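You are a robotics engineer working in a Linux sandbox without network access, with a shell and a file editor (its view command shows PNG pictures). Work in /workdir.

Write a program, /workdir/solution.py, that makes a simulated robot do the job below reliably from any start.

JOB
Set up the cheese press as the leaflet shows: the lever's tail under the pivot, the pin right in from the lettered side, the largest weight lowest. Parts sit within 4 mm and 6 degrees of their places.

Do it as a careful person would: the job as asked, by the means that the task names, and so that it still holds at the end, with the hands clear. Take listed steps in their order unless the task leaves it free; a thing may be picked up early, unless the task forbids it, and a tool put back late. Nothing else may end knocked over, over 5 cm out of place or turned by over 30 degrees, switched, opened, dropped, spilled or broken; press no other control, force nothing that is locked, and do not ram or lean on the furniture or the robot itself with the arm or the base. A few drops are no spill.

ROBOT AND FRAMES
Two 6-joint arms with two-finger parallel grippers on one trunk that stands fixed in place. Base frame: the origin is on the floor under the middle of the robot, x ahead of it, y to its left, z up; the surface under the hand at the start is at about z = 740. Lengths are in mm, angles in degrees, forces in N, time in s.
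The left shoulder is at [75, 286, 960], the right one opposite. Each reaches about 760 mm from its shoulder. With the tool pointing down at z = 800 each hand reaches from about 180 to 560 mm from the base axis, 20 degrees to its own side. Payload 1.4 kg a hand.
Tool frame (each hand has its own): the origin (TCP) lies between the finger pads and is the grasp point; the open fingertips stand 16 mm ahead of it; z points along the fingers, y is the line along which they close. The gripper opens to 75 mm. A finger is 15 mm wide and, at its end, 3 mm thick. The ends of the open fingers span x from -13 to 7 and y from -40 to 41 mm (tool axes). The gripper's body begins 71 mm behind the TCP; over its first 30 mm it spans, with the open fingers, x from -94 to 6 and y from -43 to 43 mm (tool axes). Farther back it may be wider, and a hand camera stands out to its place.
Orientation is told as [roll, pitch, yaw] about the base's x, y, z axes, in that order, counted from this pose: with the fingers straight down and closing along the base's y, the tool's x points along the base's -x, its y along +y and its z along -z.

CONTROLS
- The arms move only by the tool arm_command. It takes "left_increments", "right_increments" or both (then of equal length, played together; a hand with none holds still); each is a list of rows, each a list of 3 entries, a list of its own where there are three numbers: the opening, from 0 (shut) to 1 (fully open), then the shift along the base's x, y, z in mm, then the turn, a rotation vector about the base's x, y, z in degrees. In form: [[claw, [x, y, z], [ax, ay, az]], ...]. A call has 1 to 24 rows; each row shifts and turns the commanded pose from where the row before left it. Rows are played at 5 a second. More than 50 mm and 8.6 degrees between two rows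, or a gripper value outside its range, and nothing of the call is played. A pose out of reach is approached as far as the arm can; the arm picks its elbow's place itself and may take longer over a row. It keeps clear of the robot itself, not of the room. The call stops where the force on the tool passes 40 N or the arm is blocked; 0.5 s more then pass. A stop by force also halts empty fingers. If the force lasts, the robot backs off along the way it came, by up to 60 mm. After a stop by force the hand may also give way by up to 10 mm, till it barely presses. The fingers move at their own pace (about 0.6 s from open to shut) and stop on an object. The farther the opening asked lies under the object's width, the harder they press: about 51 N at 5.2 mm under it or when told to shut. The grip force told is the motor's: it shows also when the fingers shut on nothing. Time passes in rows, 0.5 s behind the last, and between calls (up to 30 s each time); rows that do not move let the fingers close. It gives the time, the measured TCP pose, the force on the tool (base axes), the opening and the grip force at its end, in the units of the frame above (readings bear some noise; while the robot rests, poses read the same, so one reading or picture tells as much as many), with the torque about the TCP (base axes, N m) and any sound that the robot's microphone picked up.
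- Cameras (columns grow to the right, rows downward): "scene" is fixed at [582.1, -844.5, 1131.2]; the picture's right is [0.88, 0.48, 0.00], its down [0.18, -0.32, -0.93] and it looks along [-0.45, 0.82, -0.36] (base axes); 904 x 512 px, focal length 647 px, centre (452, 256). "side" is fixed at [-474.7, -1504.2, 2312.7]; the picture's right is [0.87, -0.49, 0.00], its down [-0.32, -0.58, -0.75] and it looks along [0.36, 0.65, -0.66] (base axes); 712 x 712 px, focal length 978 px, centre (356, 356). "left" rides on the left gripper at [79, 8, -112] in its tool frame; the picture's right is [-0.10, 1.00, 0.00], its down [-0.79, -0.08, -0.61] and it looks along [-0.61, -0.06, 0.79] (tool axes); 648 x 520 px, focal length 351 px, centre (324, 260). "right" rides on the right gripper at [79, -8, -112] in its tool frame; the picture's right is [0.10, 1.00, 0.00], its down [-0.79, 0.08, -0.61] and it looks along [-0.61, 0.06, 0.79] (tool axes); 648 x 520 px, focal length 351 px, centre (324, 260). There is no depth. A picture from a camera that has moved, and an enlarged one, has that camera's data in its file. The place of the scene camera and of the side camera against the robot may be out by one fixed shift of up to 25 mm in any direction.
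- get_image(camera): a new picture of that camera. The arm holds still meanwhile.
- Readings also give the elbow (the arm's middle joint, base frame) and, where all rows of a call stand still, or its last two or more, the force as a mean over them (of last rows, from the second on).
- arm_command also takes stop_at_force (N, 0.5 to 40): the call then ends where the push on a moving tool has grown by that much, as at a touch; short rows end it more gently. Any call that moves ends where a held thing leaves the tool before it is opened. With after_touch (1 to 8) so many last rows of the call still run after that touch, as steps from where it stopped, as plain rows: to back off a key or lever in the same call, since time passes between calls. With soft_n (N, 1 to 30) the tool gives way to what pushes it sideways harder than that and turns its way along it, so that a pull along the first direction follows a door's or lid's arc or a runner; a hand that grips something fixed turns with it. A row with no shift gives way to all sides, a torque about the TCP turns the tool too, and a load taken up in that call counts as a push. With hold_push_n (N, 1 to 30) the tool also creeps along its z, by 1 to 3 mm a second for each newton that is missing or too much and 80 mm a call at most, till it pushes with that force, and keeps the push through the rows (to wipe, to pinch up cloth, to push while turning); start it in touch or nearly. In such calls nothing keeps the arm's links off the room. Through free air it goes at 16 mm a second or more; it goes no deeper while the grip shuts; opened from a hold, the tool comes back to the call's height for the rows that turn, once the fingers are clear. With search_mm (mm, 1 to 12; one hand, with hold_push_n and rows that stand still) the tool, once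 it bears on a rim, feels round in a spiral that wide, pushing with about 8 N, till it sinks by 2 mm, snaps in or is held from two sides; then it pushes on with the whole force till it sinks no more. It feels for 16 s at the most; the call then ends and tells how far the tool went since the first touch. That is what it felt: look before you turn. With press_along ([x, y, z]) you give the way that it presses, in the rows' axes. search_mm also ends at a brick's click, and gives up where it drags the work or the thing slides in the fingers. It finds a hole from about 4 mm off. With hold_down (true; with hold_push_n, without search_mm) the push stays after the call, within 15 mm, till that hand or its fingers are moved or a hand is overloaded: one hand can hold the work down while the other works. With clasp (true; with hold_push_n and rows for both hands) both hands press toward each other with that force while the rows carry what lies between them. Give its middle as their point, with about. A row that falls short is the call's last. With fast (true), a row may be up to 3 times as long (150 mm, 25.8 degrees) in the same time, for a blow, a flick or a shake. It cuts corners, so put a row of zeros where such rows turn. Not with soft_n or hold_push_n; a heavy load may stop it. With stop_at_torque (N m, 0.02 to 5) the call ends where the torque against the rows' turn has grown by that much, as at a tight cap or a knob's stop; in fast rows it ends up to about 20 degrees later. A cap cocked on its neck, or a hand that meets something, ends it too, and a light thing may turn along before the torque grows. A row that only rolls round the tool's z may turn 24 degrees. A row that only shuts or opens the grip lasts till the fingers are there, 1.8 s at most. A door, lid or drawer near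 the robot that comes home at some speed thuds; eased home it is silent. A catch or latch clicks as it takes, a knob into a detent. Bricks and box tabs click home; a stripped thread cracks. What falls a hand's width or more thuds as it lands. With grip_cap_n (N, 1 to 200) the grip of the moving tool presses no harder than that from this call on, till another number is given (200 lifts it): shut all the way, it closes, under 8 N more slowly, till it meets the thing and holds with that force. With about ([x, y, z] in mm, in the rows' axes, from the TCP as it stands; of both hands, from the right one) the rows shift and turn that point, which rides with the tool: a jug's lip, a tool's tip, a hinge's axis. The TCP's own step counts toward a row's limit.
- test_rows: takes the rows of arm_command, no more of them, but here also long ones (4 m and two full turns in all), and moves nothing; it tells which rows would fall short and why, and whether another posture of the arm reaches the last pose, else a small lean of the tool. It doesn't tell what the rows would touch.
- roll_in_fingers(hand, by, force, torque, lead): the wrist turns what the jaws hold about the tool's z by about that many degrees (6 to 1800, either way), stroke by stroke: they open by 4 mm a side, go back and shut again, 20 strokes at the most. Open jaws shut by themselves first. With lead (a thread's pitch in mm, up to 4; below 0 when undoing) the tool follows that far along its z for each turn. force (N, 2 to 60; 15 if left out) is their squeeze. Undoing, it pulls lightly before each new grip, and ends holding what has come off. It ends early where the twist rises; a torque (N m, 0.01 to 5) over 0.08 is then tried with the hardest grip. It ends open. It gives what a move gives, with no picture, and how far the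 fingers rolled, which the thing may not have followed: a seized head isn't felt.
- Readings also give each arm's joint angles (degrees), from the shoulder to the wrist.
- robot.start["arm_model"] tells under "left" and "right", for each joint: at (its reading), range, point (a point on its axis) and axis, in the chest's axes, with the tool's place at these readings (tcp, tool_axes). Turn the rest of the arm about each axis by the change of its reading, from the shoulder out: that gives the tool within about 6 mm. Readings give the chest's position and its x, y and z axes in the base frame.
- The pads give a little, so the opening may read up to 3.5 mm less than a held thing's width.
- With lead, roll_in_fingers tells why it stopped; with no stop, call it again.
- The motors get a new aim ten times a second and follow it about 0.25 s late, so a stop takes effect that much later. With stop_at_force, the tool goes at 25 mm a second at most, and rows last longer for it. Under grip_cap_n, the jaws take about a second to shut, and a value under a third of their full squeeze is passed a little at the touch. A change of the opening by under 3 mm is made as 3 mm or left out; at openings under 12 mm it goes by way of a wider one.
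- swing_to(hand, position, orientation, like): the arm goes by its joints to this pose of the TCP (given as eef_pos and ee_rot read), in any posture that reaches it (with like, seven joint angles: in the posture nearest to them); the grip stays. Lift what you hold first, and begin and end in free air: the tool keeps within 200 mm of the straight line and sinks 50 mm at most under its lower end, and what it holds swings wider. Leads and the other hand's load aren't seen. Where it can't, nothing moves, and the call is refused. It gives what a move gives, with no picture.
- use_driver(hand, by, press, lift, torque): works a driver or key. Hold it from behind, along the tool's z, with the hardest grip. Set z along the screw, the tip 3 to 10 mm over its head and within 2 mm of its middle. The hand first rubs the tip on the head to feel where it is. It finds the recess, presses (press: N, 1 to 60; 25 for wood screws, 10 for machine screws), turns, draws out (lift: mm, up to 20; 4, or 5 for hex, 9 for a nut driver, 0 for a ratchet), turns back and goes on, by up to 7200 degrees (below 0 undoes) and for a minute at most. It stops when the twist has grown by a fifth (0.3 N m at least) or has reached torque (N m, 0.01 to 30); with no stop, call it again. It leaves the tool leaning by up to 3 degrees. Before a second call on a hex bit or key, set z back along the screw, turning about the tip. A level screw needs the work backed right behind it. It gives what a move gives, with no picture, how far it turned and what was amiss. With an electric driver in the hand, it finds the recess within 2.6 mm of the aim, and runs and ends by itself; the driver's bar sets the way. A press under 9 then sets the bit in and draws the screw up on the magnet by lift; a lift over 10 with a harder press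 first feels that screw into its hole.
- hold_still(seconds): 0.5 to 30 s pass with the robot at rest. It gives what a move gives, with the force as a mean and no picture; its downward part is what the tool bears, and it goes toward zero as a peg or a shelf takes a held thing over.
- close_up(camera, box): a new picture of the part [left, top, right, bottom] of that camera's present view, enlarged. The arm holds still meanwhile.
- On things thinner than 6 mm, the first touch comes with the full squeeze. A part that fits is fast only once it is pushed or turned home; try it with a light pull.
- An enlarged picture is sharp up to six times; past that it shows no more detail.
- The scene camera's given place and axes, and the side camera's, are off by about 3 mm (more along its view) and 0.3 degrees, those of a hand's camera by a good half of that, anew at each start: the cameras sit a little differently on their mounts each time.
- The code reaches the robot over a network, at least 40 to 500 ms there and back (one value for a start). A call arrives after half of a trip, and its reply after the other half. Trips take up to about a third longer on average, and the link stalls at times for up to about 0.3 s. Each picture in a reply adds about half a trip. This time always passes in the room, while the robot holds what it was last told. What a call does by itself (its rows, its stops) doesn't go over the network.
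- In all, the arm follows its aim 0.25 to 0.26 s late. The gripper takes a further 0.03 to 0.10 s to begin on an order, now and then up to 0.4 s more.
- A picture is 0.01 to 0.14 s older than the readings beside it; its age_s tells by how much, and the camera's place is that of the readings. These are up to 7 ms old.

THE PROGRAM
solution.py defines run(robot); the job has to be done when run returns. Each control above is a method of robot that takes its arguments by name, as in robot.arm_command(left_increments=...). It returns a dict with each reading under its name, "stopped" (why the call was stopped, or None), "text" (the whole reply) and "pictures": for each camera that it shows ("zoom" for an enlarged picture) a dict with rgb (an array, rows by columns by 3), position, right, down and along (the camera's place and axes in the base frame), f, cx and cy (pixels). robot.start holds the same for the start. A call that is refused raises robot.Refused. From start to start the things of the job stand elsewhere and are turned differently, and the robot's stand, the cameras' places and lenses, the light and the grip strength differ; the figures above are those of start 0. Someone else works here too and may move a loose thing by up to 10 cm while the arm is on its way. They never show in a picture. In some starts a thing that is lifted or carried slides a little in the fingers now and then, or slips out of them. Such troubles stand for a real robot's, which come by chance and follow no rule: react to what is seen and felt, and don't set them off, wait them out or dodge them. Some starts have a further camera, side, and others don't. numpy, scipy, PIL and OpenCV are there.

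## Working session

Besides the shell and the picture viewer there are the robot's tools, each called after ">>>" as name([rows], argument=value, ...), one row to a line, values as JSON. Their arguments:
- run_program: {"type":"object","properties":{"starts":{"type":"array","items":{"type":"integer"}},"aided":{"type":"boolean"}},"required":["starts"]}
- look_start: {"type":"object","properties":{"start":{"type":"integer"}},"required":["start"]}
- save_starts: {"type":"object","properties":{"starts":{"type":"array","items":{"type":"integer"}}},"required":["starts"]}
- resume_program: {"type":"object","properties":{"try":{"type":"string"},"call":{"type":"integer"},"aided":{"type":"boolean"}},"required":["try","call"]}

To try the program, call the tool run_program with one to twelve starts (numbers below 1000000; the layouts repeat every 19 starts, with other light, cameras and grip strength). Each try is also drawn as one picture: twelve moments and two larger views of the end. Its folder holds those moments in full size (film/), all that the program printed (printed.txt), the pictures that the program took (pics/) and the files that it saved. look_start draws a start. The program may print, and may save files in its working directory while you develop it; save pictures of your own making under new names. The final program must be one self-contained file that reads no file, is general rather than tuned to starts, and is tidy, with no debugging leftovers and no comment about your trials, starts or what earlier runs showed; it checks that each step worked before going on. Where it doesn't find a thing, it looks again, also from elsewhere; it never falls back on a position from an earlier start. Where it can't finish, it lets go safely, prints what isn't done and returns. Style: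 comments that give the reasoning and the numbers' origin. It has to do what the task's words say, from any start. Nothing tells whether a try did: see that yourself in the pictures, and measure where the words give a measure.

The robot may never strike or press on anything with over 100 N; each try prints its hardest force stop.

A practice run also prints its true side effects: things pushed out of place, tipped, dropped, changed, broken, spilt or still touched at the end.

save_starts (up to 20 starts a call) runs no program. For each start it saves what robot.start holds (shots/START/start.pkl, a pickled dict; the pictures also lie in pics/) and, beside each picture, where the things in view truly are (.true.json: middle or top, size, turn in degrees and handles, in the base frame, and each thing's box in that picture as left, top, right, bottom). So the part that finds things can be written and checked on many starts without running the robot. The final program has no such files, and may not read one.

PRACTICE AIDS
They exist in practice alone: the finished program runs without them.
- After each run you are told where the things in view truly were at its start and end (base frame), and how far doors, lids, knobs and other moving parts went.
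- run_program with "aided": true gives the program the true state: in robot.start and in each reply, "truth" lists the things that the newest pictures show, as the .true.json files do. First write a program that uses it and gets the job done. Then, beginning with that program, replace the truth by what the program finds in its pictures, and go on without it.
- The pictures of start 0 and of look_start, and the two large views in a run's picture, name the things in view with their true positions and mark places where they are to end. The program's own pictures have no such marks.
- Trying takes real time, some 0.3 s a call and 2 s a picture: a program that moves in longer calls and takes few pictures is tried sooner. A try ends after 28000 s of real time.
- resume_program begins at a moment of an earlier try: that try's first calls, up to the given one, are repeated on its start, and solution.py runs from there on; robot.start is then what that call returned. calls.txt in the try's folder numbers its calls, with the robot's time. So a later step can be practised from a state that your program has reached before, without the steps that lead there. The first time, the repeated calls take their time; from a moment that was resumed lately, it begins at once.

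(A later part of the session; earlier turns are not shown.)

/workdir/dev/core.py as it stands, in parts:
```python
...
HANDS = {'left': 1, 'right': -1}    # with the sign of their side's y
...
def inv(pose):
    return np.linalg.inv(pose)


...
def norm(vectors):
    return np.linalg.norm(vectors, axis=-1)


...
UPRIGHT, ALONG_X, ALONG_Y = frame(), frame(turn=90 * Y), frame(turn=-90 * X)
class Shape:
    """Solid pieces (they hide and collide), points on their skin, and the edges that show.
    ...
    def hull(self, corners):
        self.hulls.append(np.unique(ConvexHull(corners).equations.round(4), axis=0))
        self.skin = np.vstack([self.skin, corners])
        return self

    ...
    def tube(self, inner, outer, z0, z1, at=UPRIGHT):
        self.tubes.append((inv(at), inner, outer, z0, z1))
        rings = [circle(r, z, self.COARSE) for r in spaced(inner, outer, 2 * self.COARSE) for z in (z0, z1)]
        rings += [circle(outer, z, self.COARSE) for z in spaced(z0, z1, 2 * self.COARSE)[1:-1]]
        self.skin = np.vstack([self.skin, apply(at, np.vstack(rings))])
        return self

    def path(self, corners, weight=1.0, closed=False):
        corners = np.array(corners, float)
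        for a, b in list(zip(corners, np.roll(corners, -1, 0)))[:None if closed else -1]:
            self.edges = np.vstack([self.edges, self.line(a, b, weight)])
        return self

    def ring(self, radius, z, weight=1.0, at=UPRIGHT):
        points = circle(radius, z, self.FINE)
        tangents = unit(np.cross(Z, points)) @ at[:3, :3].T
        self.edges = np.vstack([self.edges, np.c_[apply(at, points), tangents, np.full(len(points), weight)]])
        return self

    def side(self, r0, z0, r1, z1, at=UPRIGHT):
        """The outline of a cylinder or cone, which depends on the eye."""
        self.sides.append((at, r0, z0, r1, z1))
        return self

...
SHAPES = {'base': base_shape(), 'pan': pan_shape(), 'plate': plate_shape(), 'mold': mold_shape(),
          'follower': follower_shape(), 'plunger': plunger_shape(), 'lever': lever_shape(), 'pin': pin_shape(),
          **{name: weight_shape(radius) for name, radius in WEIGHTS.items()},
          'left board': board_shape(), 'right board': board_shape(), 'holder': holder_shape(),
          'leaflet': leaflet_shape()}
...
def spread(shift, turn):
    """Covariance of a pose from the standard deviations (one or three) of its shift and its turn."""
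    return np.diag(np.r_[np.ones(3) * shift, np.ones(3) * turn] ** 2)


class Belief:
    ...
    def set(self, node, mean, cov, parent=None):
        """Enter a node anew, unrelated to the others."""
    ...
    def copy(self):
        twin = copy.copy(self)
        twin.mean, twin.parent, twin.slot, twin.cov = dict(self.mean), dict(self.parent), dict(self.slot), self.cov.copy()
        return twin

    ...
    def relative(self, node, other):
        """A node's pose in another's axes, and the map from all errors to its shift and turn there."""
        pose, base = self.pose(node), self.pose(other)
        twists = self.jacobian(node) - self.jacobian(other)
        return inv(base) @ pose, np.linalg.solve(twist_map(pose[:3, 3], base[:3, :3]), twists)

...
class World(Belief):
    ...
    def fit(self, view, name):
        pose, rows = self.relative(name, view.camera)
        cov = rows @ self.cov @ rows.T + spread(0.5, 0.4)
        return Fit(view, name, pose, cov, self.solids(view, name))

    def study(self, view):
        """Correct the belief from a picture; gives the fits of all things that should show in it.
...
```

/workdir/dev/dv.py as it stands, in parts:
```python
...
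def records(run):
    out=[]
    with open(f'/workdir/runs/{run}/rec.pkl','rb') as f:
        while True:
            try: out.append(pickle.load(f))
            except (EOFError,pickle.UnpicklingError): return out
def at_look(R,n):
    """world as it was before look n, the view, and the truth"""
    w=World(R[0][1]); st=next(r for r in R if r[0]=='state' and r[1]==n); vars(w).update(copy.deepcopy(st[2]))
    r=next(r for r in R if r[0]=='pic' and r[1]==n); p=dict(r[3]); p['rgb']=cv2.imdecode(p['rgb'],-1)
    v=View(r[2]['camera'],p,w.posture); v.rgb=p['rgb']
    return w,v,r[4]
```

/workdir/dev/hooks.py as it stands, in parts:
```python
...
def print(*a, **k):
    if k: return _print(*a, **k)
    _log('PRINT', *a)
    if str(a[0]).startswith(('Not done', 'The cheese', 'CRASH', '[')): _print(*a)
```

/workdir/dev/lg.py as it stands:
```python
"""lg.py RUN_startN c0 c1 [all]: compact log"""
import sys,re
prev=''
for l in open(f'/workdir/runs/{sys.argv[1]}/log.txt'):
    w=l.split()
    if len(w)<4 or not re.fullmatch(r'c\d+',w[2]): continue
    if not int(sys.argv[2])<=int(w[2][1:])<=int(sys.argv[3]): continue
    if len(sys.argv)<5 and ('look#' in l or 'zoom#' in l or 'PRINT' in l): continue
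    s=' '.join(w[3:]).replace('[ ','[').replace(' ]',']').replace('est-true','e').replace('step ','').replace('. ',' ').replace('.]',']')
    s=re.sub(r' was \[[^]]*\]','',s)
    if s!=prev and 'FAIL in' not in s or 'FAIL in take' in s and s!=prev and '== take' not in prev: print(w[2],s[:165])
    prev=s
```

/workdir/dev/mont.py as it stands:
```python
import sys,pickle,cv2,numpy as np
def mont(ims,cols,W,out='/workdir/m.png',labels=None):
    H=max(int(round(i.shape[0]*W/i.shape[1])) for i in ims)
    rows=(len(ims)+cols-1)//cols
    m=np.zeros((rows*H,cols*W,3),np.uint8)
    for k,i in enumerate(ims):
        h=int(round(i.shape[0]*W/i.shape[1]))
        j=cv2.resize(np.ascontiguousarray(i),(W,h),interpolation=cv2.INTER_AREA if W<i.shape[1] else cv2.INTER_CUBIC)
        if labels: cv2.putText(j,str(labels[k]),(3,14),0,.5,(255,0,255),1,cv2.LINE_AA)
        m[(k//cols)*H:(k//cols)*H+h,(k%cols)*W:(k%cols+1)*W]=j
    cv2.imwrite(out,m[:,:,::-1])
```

```bash
cd /workdir/dev; kill 9862 9864; export OMP_NUM_THREADS=1; cat > t69.py <<'E'
"""pin model variants against the truth"""
from dv import *
import core
np.set_printoptions(suppress=True,precision=2,linewidth=200)
def pin(rings_w):
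    a = np.radians(np.arange(0, 360, 60))
    R=lambda x,r: np.c_[np.full(6, x), r * np.cos(a), r * np.sin(a)]
    s = Shape().hull(np.vstack([R(x,r) for x,r,_ in rings_w]))
    for x,r,wt in rings_w:
        if wt: s.path(R(x,r),wt,closed=True)
    for p, q in zip(R(-17.2,10.4),R(-.8,10.4)): s.path([p, q])
    s.skin = np.vstack([s.skin] + [R(0,10.3) + x * X for x in (-15, -12, -9, -6, -3)])
    s.paint = s.skin[-30:]
    s.tube(0, 3.4, 0, 37, ALONG_X).tube(0, 1.4, 37, 42, ALONG_X).ring(1.4, 42, 1.5, ALONG_X)
    return s.side(3.4, 0, 3.4, 37, ALONG_X).side(3.4, 37, 1.4, 42, ALONG_X)
V={'old':pin([(-18,9.6,1),(0,9.6,1),(-17.2,10.4,0),(-.8,10.4,0)]),
   'sharp':pin([(-18,10.4,1),(0,10.4,1)]),
   'outer':pin([(-18,9.6,0),(0,9.6,0),(-17.3,10.4,1),(-.7,10.4,1)]),
   'mid':pin([(-17.7,10.2,1),(-.3,10.2,1)]),
   'both':pin([(-18,9.6,.4),(0,9.6,.4),(-17.2,10.4,1),(-.8,10.4,1)])}
for run in sys.argv[1:]:
    R=records(run); S=[r for r in R if r[0]=='state' and r[2]['parent'].get('pin') in HANDS and len(r[3])==3 and r[3][0] in HANDS]
    E={k:[] for k in V}
    for st in S[::max(1,len(S)//5)]:
        SHAPES['pin']=V['old']; w,v,T=at_look(R,st[1])
        t=inv(T['base'])@T['pin']
        if norm(t[:3,3]-[0,-40,150])>45: continue
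        w.study(v)
        for k in V:
            SHAPES['pin']=V[k]; u=w.copy(); p=u.relative('pin','base')[0]; p[:3,3]=t[:3,3]+[-.5,0,0]; u.set('pin',p,spread(1.5,2),'base'); f=u.fit(v,'pin')
            if f.quality>.3: E[k].append(np.r_[(inv(u.relative('base',v.camera)[0])@f.pose)[:3,3]-t[:3,3],f.quality])
    print(run,len(E['old']),' | '.join('%s %s'%(k,np.mean(E[k],0)) for k in V if E[k]),flush=True)
E
python3 t69.py 022_start{12,3,2,5,8,10,11} 021_start{5,6,3}; cat /tmp/a.txt
```

```text
022_start12 5 old [-1.57 -0.74 -1.33  0.56] | sharp [-1.52 -0.35 -1.79  0.63] | outer [-1.41 -0.78 -1.83  0.65] | mid [-1.7  -0.19 -1.7   0.67] | both [-1.42  0.63 -1.86  0.63]
022_start3 5 old [ 0.1  -1.24  0.49  0.91] | sharp [-0.27  4.34 -1.12  0.77] | outer [-0.21  4.07 -0.9   0.79] | mid [-0.12  3.12 -0.62  0.82] | both [ 0.01  0.76 -0.18  0.75]
022_start2 5 old [0.31 0.79 0.52 0.79] | sharp [ 0.21  1.7  -0.21  0.61] | outer [0.21 0.93 0.15 0.64] | mid [ 0.13  2.56 -0.18  0.67] | both [0.27 0.47 0.46 0.62]
022_start5 5 old [-0.06  0.81  0.11  0.84] | sharp [-0.18  2.82 -1.44  0.7 ] | outer [-0.07  2.5  -0.77  0.74] | mid [-0.1   2.23 -0.77  0.76] | both [-0.04  2.1  -0.46  0.71]
022_start8 3 old [-0.09  0.71 -0.01  0.6 ] | sharp [-0.34  1.21 -0.78  0.54] | outer [-0.11  0.24 -0.29  0.58] | mid [-0.64  2.09 -0.97  0.57] | both [-0.07  0.46 -0.21  0.55]
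022_start10 5 old [-0.72  0.35  0.32  0.84] | sharp [-1.02  3.63 -1.47  0.72] | outer [-0.89  2.39 -0.66  0.75] | mid [-0.91  2.51 -0.75  0.77] | both [-0.83  1.89 -0.32  0.71]
022_start11 4 old [-0.12  0.66  0.22  0.75] | sharp [ 0.03 -0.33 -0.7   0.68] | outer [-0.04  0.29 -0.11  0.72] | mid [-0.01  0.11 -0.72  0.73] | both [-0.06  0.4   0.01  0.72]
021_start5 3 old [0.35 0.15 0.42 0.91] | sharp [ 0.1   4.08 -1.16  0.8 ] | outer [ 0.19  2.52 -0.17  0.83] | mid [ 0.4   2.05 -0.39  0.83] | both [0.39 0.56 0.08 0.79]
021_start6 4 old [ 0.52 -1.21  0.45  0.77] | sharp [ 0.5   1.42 -0.81  0.65] | outer [ 0.5   0.63 -0.49  0.68] | mid [ 0.44  0.64 -0.47  0.69] | both [ 0.47 -0.18 -0.11  0.71]
021_start3 5 old [-0.11 -1.07  0.07  0.91] | sharp [-0.19  2.74 -1.13  0.79] | outer [-0.13  2.66 -1.24  0.81] | mid [-0.15  2.22 -1.05  0.83] | both [-0.1   0.87 -0.65  0.75]
022_start10 95s  leaflet [ 3.3  9.8 -3.6] t0; pan:l 0; pin:r 8v; sma:r 9v; lev:l 15v
022_start0 68s  leaflet [ 0.8 -0.  -1.2] t0; small weight [-0.6 -2.6  0.8] t32; pan:r 0; pin:r 11v; sma:r 8v; lev:l 8v
```

```bash
cd /workdir; python3 dev/lg.py 022_start3 340 585 | cut -c1-150 | grep -v -e PLAN -e 'grip' -e '== take'
```

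```text
c342 T miss [0.6 0.8 -0.5 0 -0.3 -0.5] ex -1.9 lead [3.2 2.4 1.8] true [3.9 1.3 150] e [4.9 -1.2 -3.8] F [5.6, 3.0, 0.3]
c345 T miss [-0.6 0.8 -1 0.1 0.1 -0.3] ex -1.8 lead [2.7 3 0.9] true [-1.1 0.8 151] e [4.7 -1.1 -4.1] F [0.6, -1.0, -2.7]
c346 glanced true [-1.1 0.8 151] e [5.4 -0.7 -4.5]
c349 f miss [-3.8 0.6 -5.9 0.9 1.7 0.2] ex 3.9 lead [-0.4 4 -5.1] true [1 0.9 147] e [3.7 -1.4 -1.9] F [-6.8, -4.2, -1.7]
c352 f miss [-0.3 0.5 -0.5 0.1 0.3 0.2] ex -0.5 lead [-0.1 4.5 -5.6] true [-1 0.7 142] e [1.8 -1 -0.6] F [0.5, 0.0, 1.1]
c355 T miss [-0.2 0.3 -2 -0.3 0.5 -0] ex -0.4 lead [-0.1 0.1 -2] true [-1 -0.2 138] e [1.2 -0.1 1.1] F [-5.7, -5.0, 2.3]
c356 LEFT lever true [1.9 1.1 137] e [-1.7 -1.3 2.1]
c359 glanced true [1.9 1.1 137] e [-0.2 -0.4 1.7]
c359 fault lever 0.83 [0.9 1.2 -0.9] [0 0.6 0.4]
c359 HOME lever true [1.9 1.1 137] e [-0.2 -0.4 1.7] turn [0 0.6 0.4]
c359 fault lever 0.83 [0.9 1.2 -0.9] [0 0.6 0.4]
c370 == bring pin
c379 f miss [-1.4 -4.2 1.9 -0.9 1 -1] ex 0.5 lead [4.4 -1.8 1.6] true [-2.2 -64.8 146] e [0.8 -2.4 2] F [3.2, 0.0, -0.6]
c382 f miss [-2.9 -2.5 0.5 -0.5 1 -0.4] ex -1.1 lead [6.3 -3.5 1.9] true [-0.3 -63.6 148] e [0.2 -2.1 1.5] F [3.0, -0.8, -1.4]
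c385 f miss [-0.2 1.2 -2.3 0.3 0.4 -0.4] ex 0.2 lead [-1.7 -0 -0.5] true [3.5 -61.3 151] e [0.1 -2.2 1.7] F [-4.0, -1.3, -0.3]
c388 f miss [-0.7 0.9 -2.2 0.3 0.3 -0.5] ex 0.1 lead [-2.5 -0.4 -2.3] true [3.4 -60.3 151] e [-0.1 -2.8 1.6] F [0.6, -0.2, 0.3]
c391 f miss [-0.1 -0.6 -0.2 -0.4 0.2 0] ex -1.6 lead [-1.7 0.1 -2.1] true [1.3 -61.4 149] e [0.2 -2.2 1.8] F [0.3, -0.4, 0.7]
c392 glanced true [1.3 -61.4 149] e [0.2 -0.8 0.8]
c395 f miss [1.7 -0.5 3.1 -0.1 -1 -0] ex 1.9 lead [0.5 1.7 2.6] true [1.2 -60.4 147] e [0.5 -1.3 1.3] F [3.4, -0.4, 1.0]
c398 f miss [1 0.1 1.9 0.1 -0.6 -0.1] ex 0.7 lead [0.4 2.7 4] true [2.2 -60.4 148] e [0.1 -0.7 1.2] F [-2.1, -0.1, -2.6]
c401 f miss [0.3 1.1 1.1 0 -0.2 0.2] ex -0.0 lead [-0.6 3.2 4.6] true [3.2 -59.3 148] e [-0 -1.1 1.7] F [3.1, 0.4, -0.6]
c404 T miss [0.9 -0.3 -1.3 0 0 0.2] ex -1.5 lead [0.6 0.8 2.8] true [1.4 -50.4 151] e [0.6 -2 0.9] F [-4.2, -0.1, -1.3]
c407 T miss [-0.5 -0.5 -2.6 0 0.5 0.1] ex -1.4 lead [1 0.3 0.6] true [1.6 -41.3 151] e [0 -2.5 1.8] F [0.2, -0.8, 0.5]
c410 T miss [-2.2 0.6 -2.5 0.2 1.5 0.1] ex -1.0 lead [0.1 -1.8 -1.4] true [2.9 -31.2 151] e [0 -2.3 1.3] F [-6.4, -1.3, -1.7]
c413 T miss [0.3 -0.6 -0.2 0.4 -0.1 0.3] ex -2.0 lead [0.8 -1.6 -1.2] true [1.6 -27.3 150] e [0.1 -2.1 0.9] F [-4.1, -2.3, -0.7]
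c416 T miss [0.6 0.4 0.2 0.2 -0.7 -0.2] ex -1.8 lead [0.3 -1 -0.9] true [2.3 -13.2 150] e [0.3 -2 0.7] F [-5.5, -2.3, -0.4]
c417 LEFT pin true [2.1 -15.2 150] e [0.7 0.1 0.6]
c420 glanced true [2.1 -15.2 150] e [1.2 -0.8 -0.6]
c420 HOME pin true [2.1 -15.2 150] e [1.2 -0.8 -0.6] turn [1.4 -1.4 91.6]
c420 fault lever 2.09 [2.1 3 -1] [0.1 0.4 1.2]
c428 == push lever 14
c430 retreat 14 13
c433 b miss [0.4 -1.7 3.8 -0.3 -1.2 -0.7] ex 0.5 lead [0.3 -1.3 3.9] true [0.8 2 139] e [-0.2 -1.1 -0.2] F [4.4, 3.6, 3.6]
c436 b miss [1 0.7 2.5 -0 -0.5 0] ex 0.2 lead [1.3 -0.2 6.4] true [0 0.8 140] e [0.1 -1.4 -0.7] F [6.6, 3.4, 1.8]
c439 f miss [0.3 1.4 1.9 0.2 -0 0.4] ex 0.2 lead [0.2 1.2 3.9] true [1.1 -0.1 140] e [-0.2 -0.9 -0.7] F [-5.0, -3.6, -3.3]
c442 f miss [-0 1.6 0.9 0.3 0.2 0.5] ex 0.4 lead [0.2 2.4 2.9] true [1.1 -0.1 141] e [0.1 -1 -1] F [-6.4, -4.0, -3.0]
c445 f miss [0.1 1.8 0.8 0.5 0.2 0.5] ex 0.6 lead [0.5 3.7 2.8] true [1.1 -0.1 141] e [-0 -1.2 -0.8] F [-4.7, -4.4, -2.9]
c448 f miss [0.5 1.8 0.7 0.8 0.2 0.5] ex 0.6 lead [1.1 4.9 2.8] true [1.1 -0.1 141] e [-0.4 -1.2 -0.8] F [1.1, -0.6, -1.4]
c451 f miss [0.2 1.3 -0.5 1.3 0.3 0.1] ex 0.1 lead [1.3 5.7 1.5] true [2 0.9 143] e [-1 -2.3 -1.6] F [-6.4, -6.2, -4.0]
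c454 T miss [0.2 -0.1 -2 0.3 0.7 -0.3] ex -0.4 lead [0.1 -0.5 -0.5] true [1.9 1.1 139] e [-1.3 -1.4 -0.2] F [-6.9, -5.0, -2.3]
c455 LEFT lever true [3.9 1.3 137] e [-3.3 -1.6 1.8]
c458 glanced true [3.9 1.3 137] e [-0.5 -0.7 1.5]
c458 fault lever 1.81 [2.8 1.2 -1] [0.1 0.6 0.5]
c468 == push lever 14
c470 retreat 14 13
c473 b miss [1.5 1.2 3.1 0.2 -1 -0.2] ex 0.7 lead [2 1.3 3.1] true [-0.9 -1.2 140] e [0.4 -0.3 -0.7] F [7.3, 4.0, -0.4]
c476 b miss [1.6 1.3 1.3 0.1 -0.7 -0.2] ex 0.8 lead [3.2 2.1 4.4] true [-0.9 -1.2 141] e [0.3 -0.4 -0.3] F [3.5, 1.5, -3.2]
c479 f miss [2.2 1.2 0.6 0.2 -0.4 -0.2] ex 1.4 lead [1.9 0.6 3.8] true [-0.9 -1.2 142] e [-0.3 -0.3 -0.9] F [3.0, 1.5, -2.7]
c482 f miss [2.2 1.1 0.2 0.1 -0.3 -0.2] ex 1.4 lead [3.8 1.3 3.5] true [-1 -0.2 142] e [-0.2 -1.1 -0.7] F [-2.6, -2.1, -3.7]
c485 f miss [1 0.7 -1.7 0.1 0.5 -0.1] ex 0.2 lead [4.5 1.8 1.6] true [1 -0 144] e [-0.8 -0.9 -1.7] F [-6.2, -5.4, -4.6]
c488 f miss [1 0.7 -1.8 0.1 0.5 -0] ex 0.2 lead [5.3 2.2 -0.2] true [1 -0 144] e [-0.8 -0.8 -1.7] F [-6.3, -4.3, -3.3]
c491 f miss [0.3 0 -0.9 0.2 0.5 -0.3] ex -0.5 lead [5.3 2 -1] true [2 0.1 143] e [-1.1 -0.5 -1.5] F [-3.5, -2.7, -1.4]
c494 T miss [-2.1 -0.2 -2.7 0.4 1.1 -0.3] ex 1.0 lead [-2.2 0 -2.7] true [3.9 1.3 139] e [-0.8 -1.5 0] F [-7.1, -5.2, -2.0]
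c497 T miss [-2.4 0.2 -1.6 0.1 0.6 -0.2] ex 1.3 lead [-4.1 0.5 -4.3] true [5 0.3 138] e [-1.8 -0.7 0.6] F [-6.0, -3.8, 1.4]
c500 T miss [-2 0 -1.3 -0 0.6 -0.1] ex 0.9 lead [-5.5 0.6 -5.5] true [5 0.3 138] e [-2.2 -0.5 0.3] F [3.9, 1.4, 8.8]
c502 LEFT lever true [5.9 1.4 137] e [-1.1 -2.7 2]
c505 glanced true [5.9 1.4 137] e [0.6 -0.8 1.3]
c505 fault lever 3.49 [5.9 1 -1.1] [0.1 0.6 0.3]
c512 == push lever 14
c514 retreat 14 13
c517 b miss [-2.6 -1.1 2.9 0.3 -0.2 -0.7] ex 1.8 lead [-2.3 -0.8 2.9] true [1.9 1.1 140] e [1.8 -0.9 -1.4] F [6.4, 2.9, 2.2]
c520 b miss [1.2 1 2.1 0.3 -0.2 -0.3] ex 0.4 lead [-0.6 0.2 5] true [-0.9 -1.2 140] e [0.9 -0.3 -0.7] F [6.3, 4.1, 0.5]
c523 f miss [1.6 0.2 0.8 0.3 0.2 -0.4] ex 0.8 lead [1.2 -0.2 3.3] true [-1.1 0.8 142] e [0.7 -1.6 -1.9] F [-4.8, -2.9, -4.5]
c526 f miss [1.8 0.2 0.7 0.3 0.2 -0.4] ex 1.0 lead [2.5 -0.2 3.2] true [-1.1 0.8 142] e [0.5 -1.6 -1.8] F [-3.5, -2.7, -2.7]
c529 f miss [1.2 -0.5 -0.6 0.1 0.3 -0.5] ex 0.4 lead [3.2 -0.9 1.9] true [-0.1 0.9 143] e [0 -1 -1.6] F [-4.2, -3.8, -3.4]
c532 f miss [1.6 0.5 1.9 0.5 -0.4 -0.4] ex 0.8 lead [4.5 -0.4 3.8] true [-1 -0.2 140] e [0.5 -0.9 -0.3] F [2.1, 1.4, 0.1]
c535 f miss [1.5 0.3 1.7 0.5 -0.4 -0.4] ex 0.7 lead [5.5 -0.3 3.6] true [-1 -0.2 140] e [0.6 -0.7 -0] F [-2.7, -2.3, -1.8]
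c538 T miss [-0.2 0.7 -2.4 0.3 0.9 0] ex -0.0 lead [-0.6 0.7 1.2] true [2 0.9 139] e [-0.9 -1.7 -0] F [-7.1, -4.5, -1.9]
c539 LEFT lever true [2.9 1.2 137] e [-1.8 -2 2]
c542 glanced true [2.9 1.2 137] e [0.6 -0.5 1.4]
c542 fault lever 1.85 [2.9 1.3 -1.1] [-0 0.6 0.5]
c552 == push lever 14
c554 retreat 14 13
c557 b miss [0.6 -0.5 1.7 0.1 -0.9 -0.8] ex -0.2 lead [0.9 -0.3 1.7] true [-1.1 0.8 141] e [1.5 -1.3 -0.4] F [6.2, 2.1, -2.0]
c560 f miss [0.5 0.2 1.5 0.3 -0.3 -0.6] ex -0.3 lead [0.4 0.3 1.5] true [-1 -0.2 141] e [1.6 -0.8 -0.9] F [0.5, 0.3, -4.3]
c563 T miss [-1.2 -0.9 -6.4 0.2 2 -0.4] ex 4.0 lead [-1.4 -0.7 -4.9] true [0.9 1 143] e [1.4 -0.7 -1.3] F [-1.9, -1.5, -0.5]
c566 T miss [-1 0.5 -3.2 0.4 0.5 0] ex 0.8 lead [-2 0.1 -4.6] true [1 0.9 140] e [0.8 -1.4 0.3] F [-6.4, -4.3, -3.3]
c569 T miss [-0 0.8 -1.5 0.2 0 0.1] ex -0.5 lead [-1.6 0.7 -6] true [0 0.8 138] e [0.7 -1.5 1.2] F [0.9, 0.6, 1.1]
c571 LEFT lever true [1.8 2.1 137] e [-1 -2.5 2.4]
c574 glanced true [1.8 2.1 137] e [-0.1 -1 1.3]
c574 fault lever 1.25 [1.1 1.9 -1.2] [-0.3 0.5 0.6]
c574 HOME lever true [1.8 2.1 137] e [-0.1 -1 1.3] turn [-0.3 0.5 0.6]
c584 == bring large weight
```

```bash
cd /workdir; python3 dev/lg.py 022_start5 300 445 | cut -c1-150 | grep -v -e PLAN -e 'grip' -e '== take'; grep -E ' c5(2[5-9]|3[0-9]|4[0-9]|5[0-2]) ' runs/022_start5/log.txt | cut -c12-420
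```

```text
c302 f miss [-0.6 0.3 -0.2 0.1 -0.6 0.2] ex -0.6 lead [-0.5 0.3 2.6] true [28 -2.5 153] e [5.6 1.8 -4.8] F [5.5, -4.3, -0.7]
c305 T miss [-1.1 -1.6 -0.1 -0.3 -0.4 0.5] ex -1.3 lead [-1.1 -1.7 2.4] true [20 -0.7 153] e [5.7 1.5 -5.4] F [4.7, -3.7, -1.2]
c308 T miss [-0 -1.6 0.5 -0.4 -0.4 0.6] ex -1.7 lead [-1.2 -2.9 3] true [13 -0.8 151] e [5.7 1.5 -4.9] F [5.4, -3.7, -1.2]
c311 T miss [0 -0.1 0.4 -0.3 0 0.4] ex -2.0 lead [-1.2 -2.5 3.2] true [6 -1.9 151] e [6.3 1.3 -4.9] F [4.1, -3.8, -1.9]
c314 T miss [-0 -0.1 -0.1 -0.2 0.1 0.3] ex -2.1 lead [-1.2 -2.5 3] true [0 -2 151] e [6 1.6 -5.1] F [4.8, -3.7, -0.7]
c315 glanced true [0 -2 151] e [5.7 1.5 -5.2]
c318 f miss [-3.7 -0.1 -7.3 -0.4 2.1 -0.2] ex 5.3 lead [-4.2 -2.8 -4.5] true [3 -1 149] e [3.3 1 -2.9] F [-4.5, 3.8, -3.1]
c321 f miss [-0.1 0.4 -0.5 -0.3 0.3 -0.3] ex -0.7 lead [-3.8 -2.4 -4.9] true [1 -1 142] e [1.6 0.4 -0.6] F [-4.6, 5.0, -2.0]
c324 T miss [-0.4 -0 -1.7 0.2 0.3 -0] ex -0.7 lead [-0.4 -0.1 -1.7] true [1 -1 138] e [1.6 0.9 1] F [1.2, -2.3, 5.0]
c325 LEFT lever true [3 -2 137] e [-0.5 1.9 2]
c328 glanced true [3 -2 137] e [0.5 1.4 1.3]
c328 fault lever 0.83 [1.1 -1 -1.1] [0.1 0.5 -0.3]
c328 HOME lever true [3 -2 137] e [0.5 1.4 1.3] turn [0.1 0.5 -0.3]
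c328 fault plunger 1.10 [2.1 -0.1 -0.4] [0 0.2 0.3]
c328 fault lever 0.83 [1.1 -1 -1.1] [0.1 0.5 -0.3]
c340 == bring pin
c349 f miss [0.2 -1.9 1 -0.2 -0.3 -1.2] ex -1.3 lead [2 0.2 1.3] true [1.4 -70.9 149] e [-0 0.7 0.5] F [-4.7, -2.8, -2.0]
c352 f miss [-1.6 -2.3 -0.8 -0.5 0.2 -0.7] ex 0.2 lead [1.9 -1.6 0.2] true [0.1 -63.9 150] e [0.4 0.6 0.9] F [1.3, 0.5, 0.6]
c355 f miss [-1.5 -2.4 -0.2 -0.7 0.3 -0.7] ex 0.2 lead [3.8 -1.6 0.2] true [0.1 -63.9 150] e [0.3 0.5 0.3] F [-4.9, -3.5, -0.9]
c358 f miss [-0.9 -1.2 0.4 -0.6 -0.1 -0.2] ex -1.0 lead [4.5 -0.9 0.6] true [1.1 -64.9 149] e [0 0.8 1] F [-4.3, -3.0, -0.3]
c359 glanced true [1.1 -64.9 149] e [0.1 0.9 1.1]
c362 f miss [0.7 -0.3 1.3 -0.7 -0 -0.1] ex 0.1 lead [-0 0.7 1.8] true [2.1 -62.8 149] e [-0 0.8 0.1] F [-5.0, -3.6, -1.7]
c365 f miss [-0.6 -0.6 2.3 -0.6 0 -0.1] ex 1.2 lead [0.5 0.1 3.8] true [2.1 -61.8 147] e [-0.3 1 1] F [1.1, -0.4, -1.5]
c368 f miss [-0.4 -0.2 2.2 -0.5 -0.1 -0.1] ex 1.0 lead [0.6 0.4 5.5] true [2.1 -61.8 148] e [0.1 0.8 0.2] F [4.7, 2.1, -1.4]
c371 f miss [-1.1 0.7 0.7 -0.3 0.1 -0.1] ex -0.4 lead [-0.1 -0.3 5.7] true [3.1 -60.8 149] e [-0 0.5 0.5] F [0.5, 0.5, -2.8]
c374 T miss [1.5 2 -3.1 0.4 -0.4 -0] ex -0.9 lead [-1.8 1.5 1.1] true [5 -55.8 154] e [-0.8 1.3 -0.2] F [-4.9, -4.2, -2.9]
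c377 T miss [1 1 -1.3 0.3 0.6 1.2] ex -1.2 lead [-2.5 0.9 0.2] true [3.9 -51.8 152] e [-0.4 0.8 0.6] F [-3.9, -3.2, -1.6]
c380 T miss [-0.5 0.5 -0.7 -0.2 0.2 0.2] ex -2.1 lead [-2.7 0.4 -0.1] true [4.2 -42.8 151] e [-0.7 1.1 1.2] F [-4.5, -4.4, -2.2]
c383 T miss [0.4 -0.6 -0.7 0.1 -0.4 -1] ex -1.4 lead [-1.9 0.8 -0.5] true [3.1 -37.8 151] e [-0.6 1.1 0.8] F [-4.0, -4.6, -1.4]
c386 T miss [2.8 -0.6 -0.1 -0 -0.6 -0.1] ex 0.4 lead [-1.6 3.6 -0.4] true [1.8 -32.8 150] e [0.2 0.3 1] F [-3.8, -4.2, -1.5]
c389 T miss [0.3 -0 -0 0.1 -0.2 -0.2] ex -2.1 lead [-1.7 3.9 -0.4] true [2.7 -29.8 149] e [-0.3 -0.2 1.6] F [2.5, 1.5, 2.7]
c392 T miss [-0.8 0.6 0 0.1 0.1 -0.1] ex -2.3 lead [-2.2 3 -0.4] true [2.4 -13.8 150] e [0.3 0.6 0.3] F [-4.5, -5.3, -1.5]
c393 LEFT pin true [2.1 -15.8 150] e [0.7 2.6 0.3]
c396 glanced true [2.1 -15.8 150] e [1.5 1 -0.7]
c396 HOME pin true [2.1 -15.8 150] e [1.5 1 -0.7] turn [1.3 -1.3 91.5]
c396 fault lever 3.51 [3 5.5 -1.3] [-0.1 0.6 2.1]
c406 == push lever 14
c408 retreat 14 13
c411 b miss [-0.4 -3.6 2.9 -0.9 -0.6 -1] ex 2.4 lead [-0.2 -3.2 2.9] true [-1 1.1 140] e [2.5 1.5 -1] F [4.6, -2.3, 2.7]
c414 b miss [-0 -2.6 2.3 -0.5 -0.1 -0.4] ex 1.4 lead [-0.3 -5.3 5.2] true [-2 0.1 140] e [3.2 2.1 -1] F [5.7, -3.2, 0.6]
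c417 f miss [-0.2 -0.2 0.6 -0.3 0.1 -0.1] ex -0.6 lead [-0.1 0.3 2.7] true [-1 -1 142] e [2.3 1.2 -1.4] F [-4.6, 4.7, -4.2]
c420 T miss [-0.4 0.8 -3.3 0 1 0.4] ex 0.9 lead [-0.3 0.9 -0.6] true [-1 -2 140] e [2.2 1.7 -0.2] F [-3.3, 2.8, -1.2]
c423 T miss [-0.4 1 -2.6 -0 0.6 0.4] ex 0.2 lead [-0.7 1.6 -2.8] true [0 -2 139] e [1.2 1.5 0.6] F [-3.6, 3.4, 0.4]
c426 T miss [-0.9 0.8 -1.8 0.1 0.3 0.4] ex -0.2 lead [-1.4 2.2 -4.6] true [0 -2 138] e [1.6 1.6 1.1] F [-5.0, 3.1, 2.7]
c427 LEFT lever true [2 -2 137] e [-0.4 1.6 2.1]
c430 glanced true [2 -2 137] e [0.2 0.9 1.4]
c430 fault lever 1.31 [1.6 -1.6 -1.1] [0.1 0.5 -0.4]
c440 == push lever 14
c442 retreat 14 13
c445 b miss [0.9 -1 2.8 -0.6 -0.8 0.3] ex 0.1 lead [1.2 -1.4 2.8] true [-1 -0 140] e [1.1 1.6 -0.6] F [6.5, -4.5, 0.7]
c525 look#291 r leafl:0.87 large:0.75 lever:0.62 leftB:0.74
c526 zoom#292 s leftB:0.60 lever:0.77 large:0.71 mold:0.81 leafl:0.88 follo:0.90
c526    glanced true [171.    0.1 161. ] est-true [0.5 0.4 0.7]
c526    HOME large weight true [171.    0.1 161. ] est-true [0.5 0.4 0.7] turn [  -1.1    0.1 -150.6]
c526 == take medium weight
c526 PLAN medium weight right cost 1.9 home pad [ 0.   0.  12.5] lean 48
c530 look#293 r rightB:0.68 base:0.58 mediu:0.68 small:0.63 leafl:0.49! holde:0.74 pan:0.75 leftB:0.70 plung:0.68 mold:0.35! plate:0.82 lever:0.80
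c532 look#294 r rightB:0.60 base:0.63 mediu:0.62 small:0.59 holde:0.63 pan:0.74 leafl:0.29! plung:0.69 leftB:0.71 mold:0.22! plate:0.90 lever:0.87
c534 look#295 r rightB:0.60 mediu:0.67 base:0.53 pan:0.75 holde:0.57 plung:0.68 small:0.68 mold:0.21! leafl:0.29! lever:0.86 leftB:0.73 plate:0.93
c536 look#296 r rightB:0.60 mediu:0.70 base:0.58 pan:0.79 holde:0.46! plung:0.69 small:0.75 mold:0.23! leafl:0.28! lever:0.87 plate:0.93 leftB:0.73
c537  grip 0 -> 47.1
c538 STOP stopped in row 13 (right hand): the held thing left the tool; the commanded pose is now the measured one [('left_eef_pos', [266.9, 426.4, 1003.1]), ('left_wrist_force', [-0.1, -0.3, 0.1]), ('right_eef_pos', [499.3, -269.7, 812.4]), ('right_wrist_force', [0.8, 0.4, -0.7])]
c538 FAIL in back_off the right arm stopped short (stopped in row 13 (right hand): the held thing left the tool; the commanded pose is now the measured one)
c538 PRINT medium weight: the right arm stopped short (stopped in row 13 (right hand): the held thing left the tool; the commanded pose is now the measured one)
c539 == locate medium weight
c540 look#297 r base:0.56 leafl:0.63 mediu:0.18! rightB:0.80 small:0.70 lever:0.70 pan:0.75 leftB:0.76 mold:0.61 plung:0.67 holde:0.76 plate:0.76 large:0.69 follo:0.77
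c540 find medium weight True (array([ 501.1, -267.8,  747.4]), 'tilt 0') [ 502. -267.  750.]
c540 == take medium weight
c540 PLAN medium weight right cost 1.5 home pad [ 0.   0.  12.5] lean 48
c542 look#298 r rightB:0.80 mediu:0.71 base:0.61 leafl:0.69 small:0.60 holde:0.63 leftB:0.80 lever:0.77
c544 look#299 r rightB:0.74 base:0.64 mediu:0.64 leafl:0.63 small:0.55 holde:0.51 lever:0.82 leftB:0.79
c546 look#300 r rightB:0.69 base:0.65 mediu:0.58 leafl:0.64 lever:0.82 holde:0.59 small:0.52
 c548 look#301 r rightB:0.69 mediu:0.64 base:0.67 leafl:0.65 lever:0.83 small:0.50! holde:0.56
 c550  grip 0 -> 47.1
 c552 look#302 r rightB:0.79 base:0.62 mediu:0.56 leafl:0.73 small:0.57 holde:0.73 lever:0.68 leftB:0.78 large:0.81
 c552 == bring medium weight
 c552 PLAN medium weight right cost 0.1 home pad [-2.1  0.2 11.1] lean 48
```

```bash
cd /workdir; ls; ls src dev; wc -l src/*.py; cat /tmp/a.txt | tail -40
```

```text
build.py
dev
m.png
pics
runs
shots
show_truth.py
solution.py
src
src_bak5
src_bak6
src_bak7
src_bak8
start0
dev:
__pycache__
calib.py
calib2.py
core.py
cr2.py
crop.py
dv.py
e1.py
e2.py
e3.py
ed.py
exp1.py
exp2.py
exp3.py
exp4.py
exp5.py
explore.py
fits.pkl
fits2.pkl
fr.py
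geo.py
hooks.py
lg.py
meas.py
mont.py
pl.py
raw.py
replay.py
res.txt
sm.py
t1.py
t10.py
t11.py
t12.py
t13.py
t14.py
t15.py
t16.py
t17.py
t18.py
t19.py
t2.py
t20.py
t21.py
t22.py
t3.py
t3.txt
t30.py
t31.py
t32.py
t33.py
t34.py
t35.py
t36.py
t37.py
t38.py
t4.py
t40.py
t41.py
t42.py
t43.py
t44.py
t45.py
t46.py
t47.py
t48.py
t49.py
t5.py
t50.py
t51.py
t52.py
t53.py
t54.py
t6.py
t60.py
t61.py
t62.py
t63.py
t64.py
t65.py
t66.py
t67.py
t68.py
t69.py
t7.py
t8.py
t9.py
tr.py
truthlib.py

src:
a_geometry.py
b_models.py
c_chain.py
d_view.py
e_belief.py
f_world.py
g_press.py
h_planner.py
i_arm.py
j_job.py
   266 src/a_geometry.py
   174 src/b_models.py
    75 src/c_chain.py
   197 src/d_view.py
   193 src/e_belief.py
   153 src/f_world.py
   214 src/g_press.py
   197 src/h_planner.py
    89 src/i_arm.py
   503 src/j_job.py
  2061 total
022_start10 95s  leaflet [ 3.3  9.8 -3.6] t0; pan:l 0; pin:r 8v; sma:r 9v; lev:l 15v
022_start0 68s  leaflet [ 0.8 -0.  -1.2] t0; small weight [-0.6 -2.6  0.8] t32; pan:r 0; pin:r 11v; sma:r 8v; lev:l 8v
```

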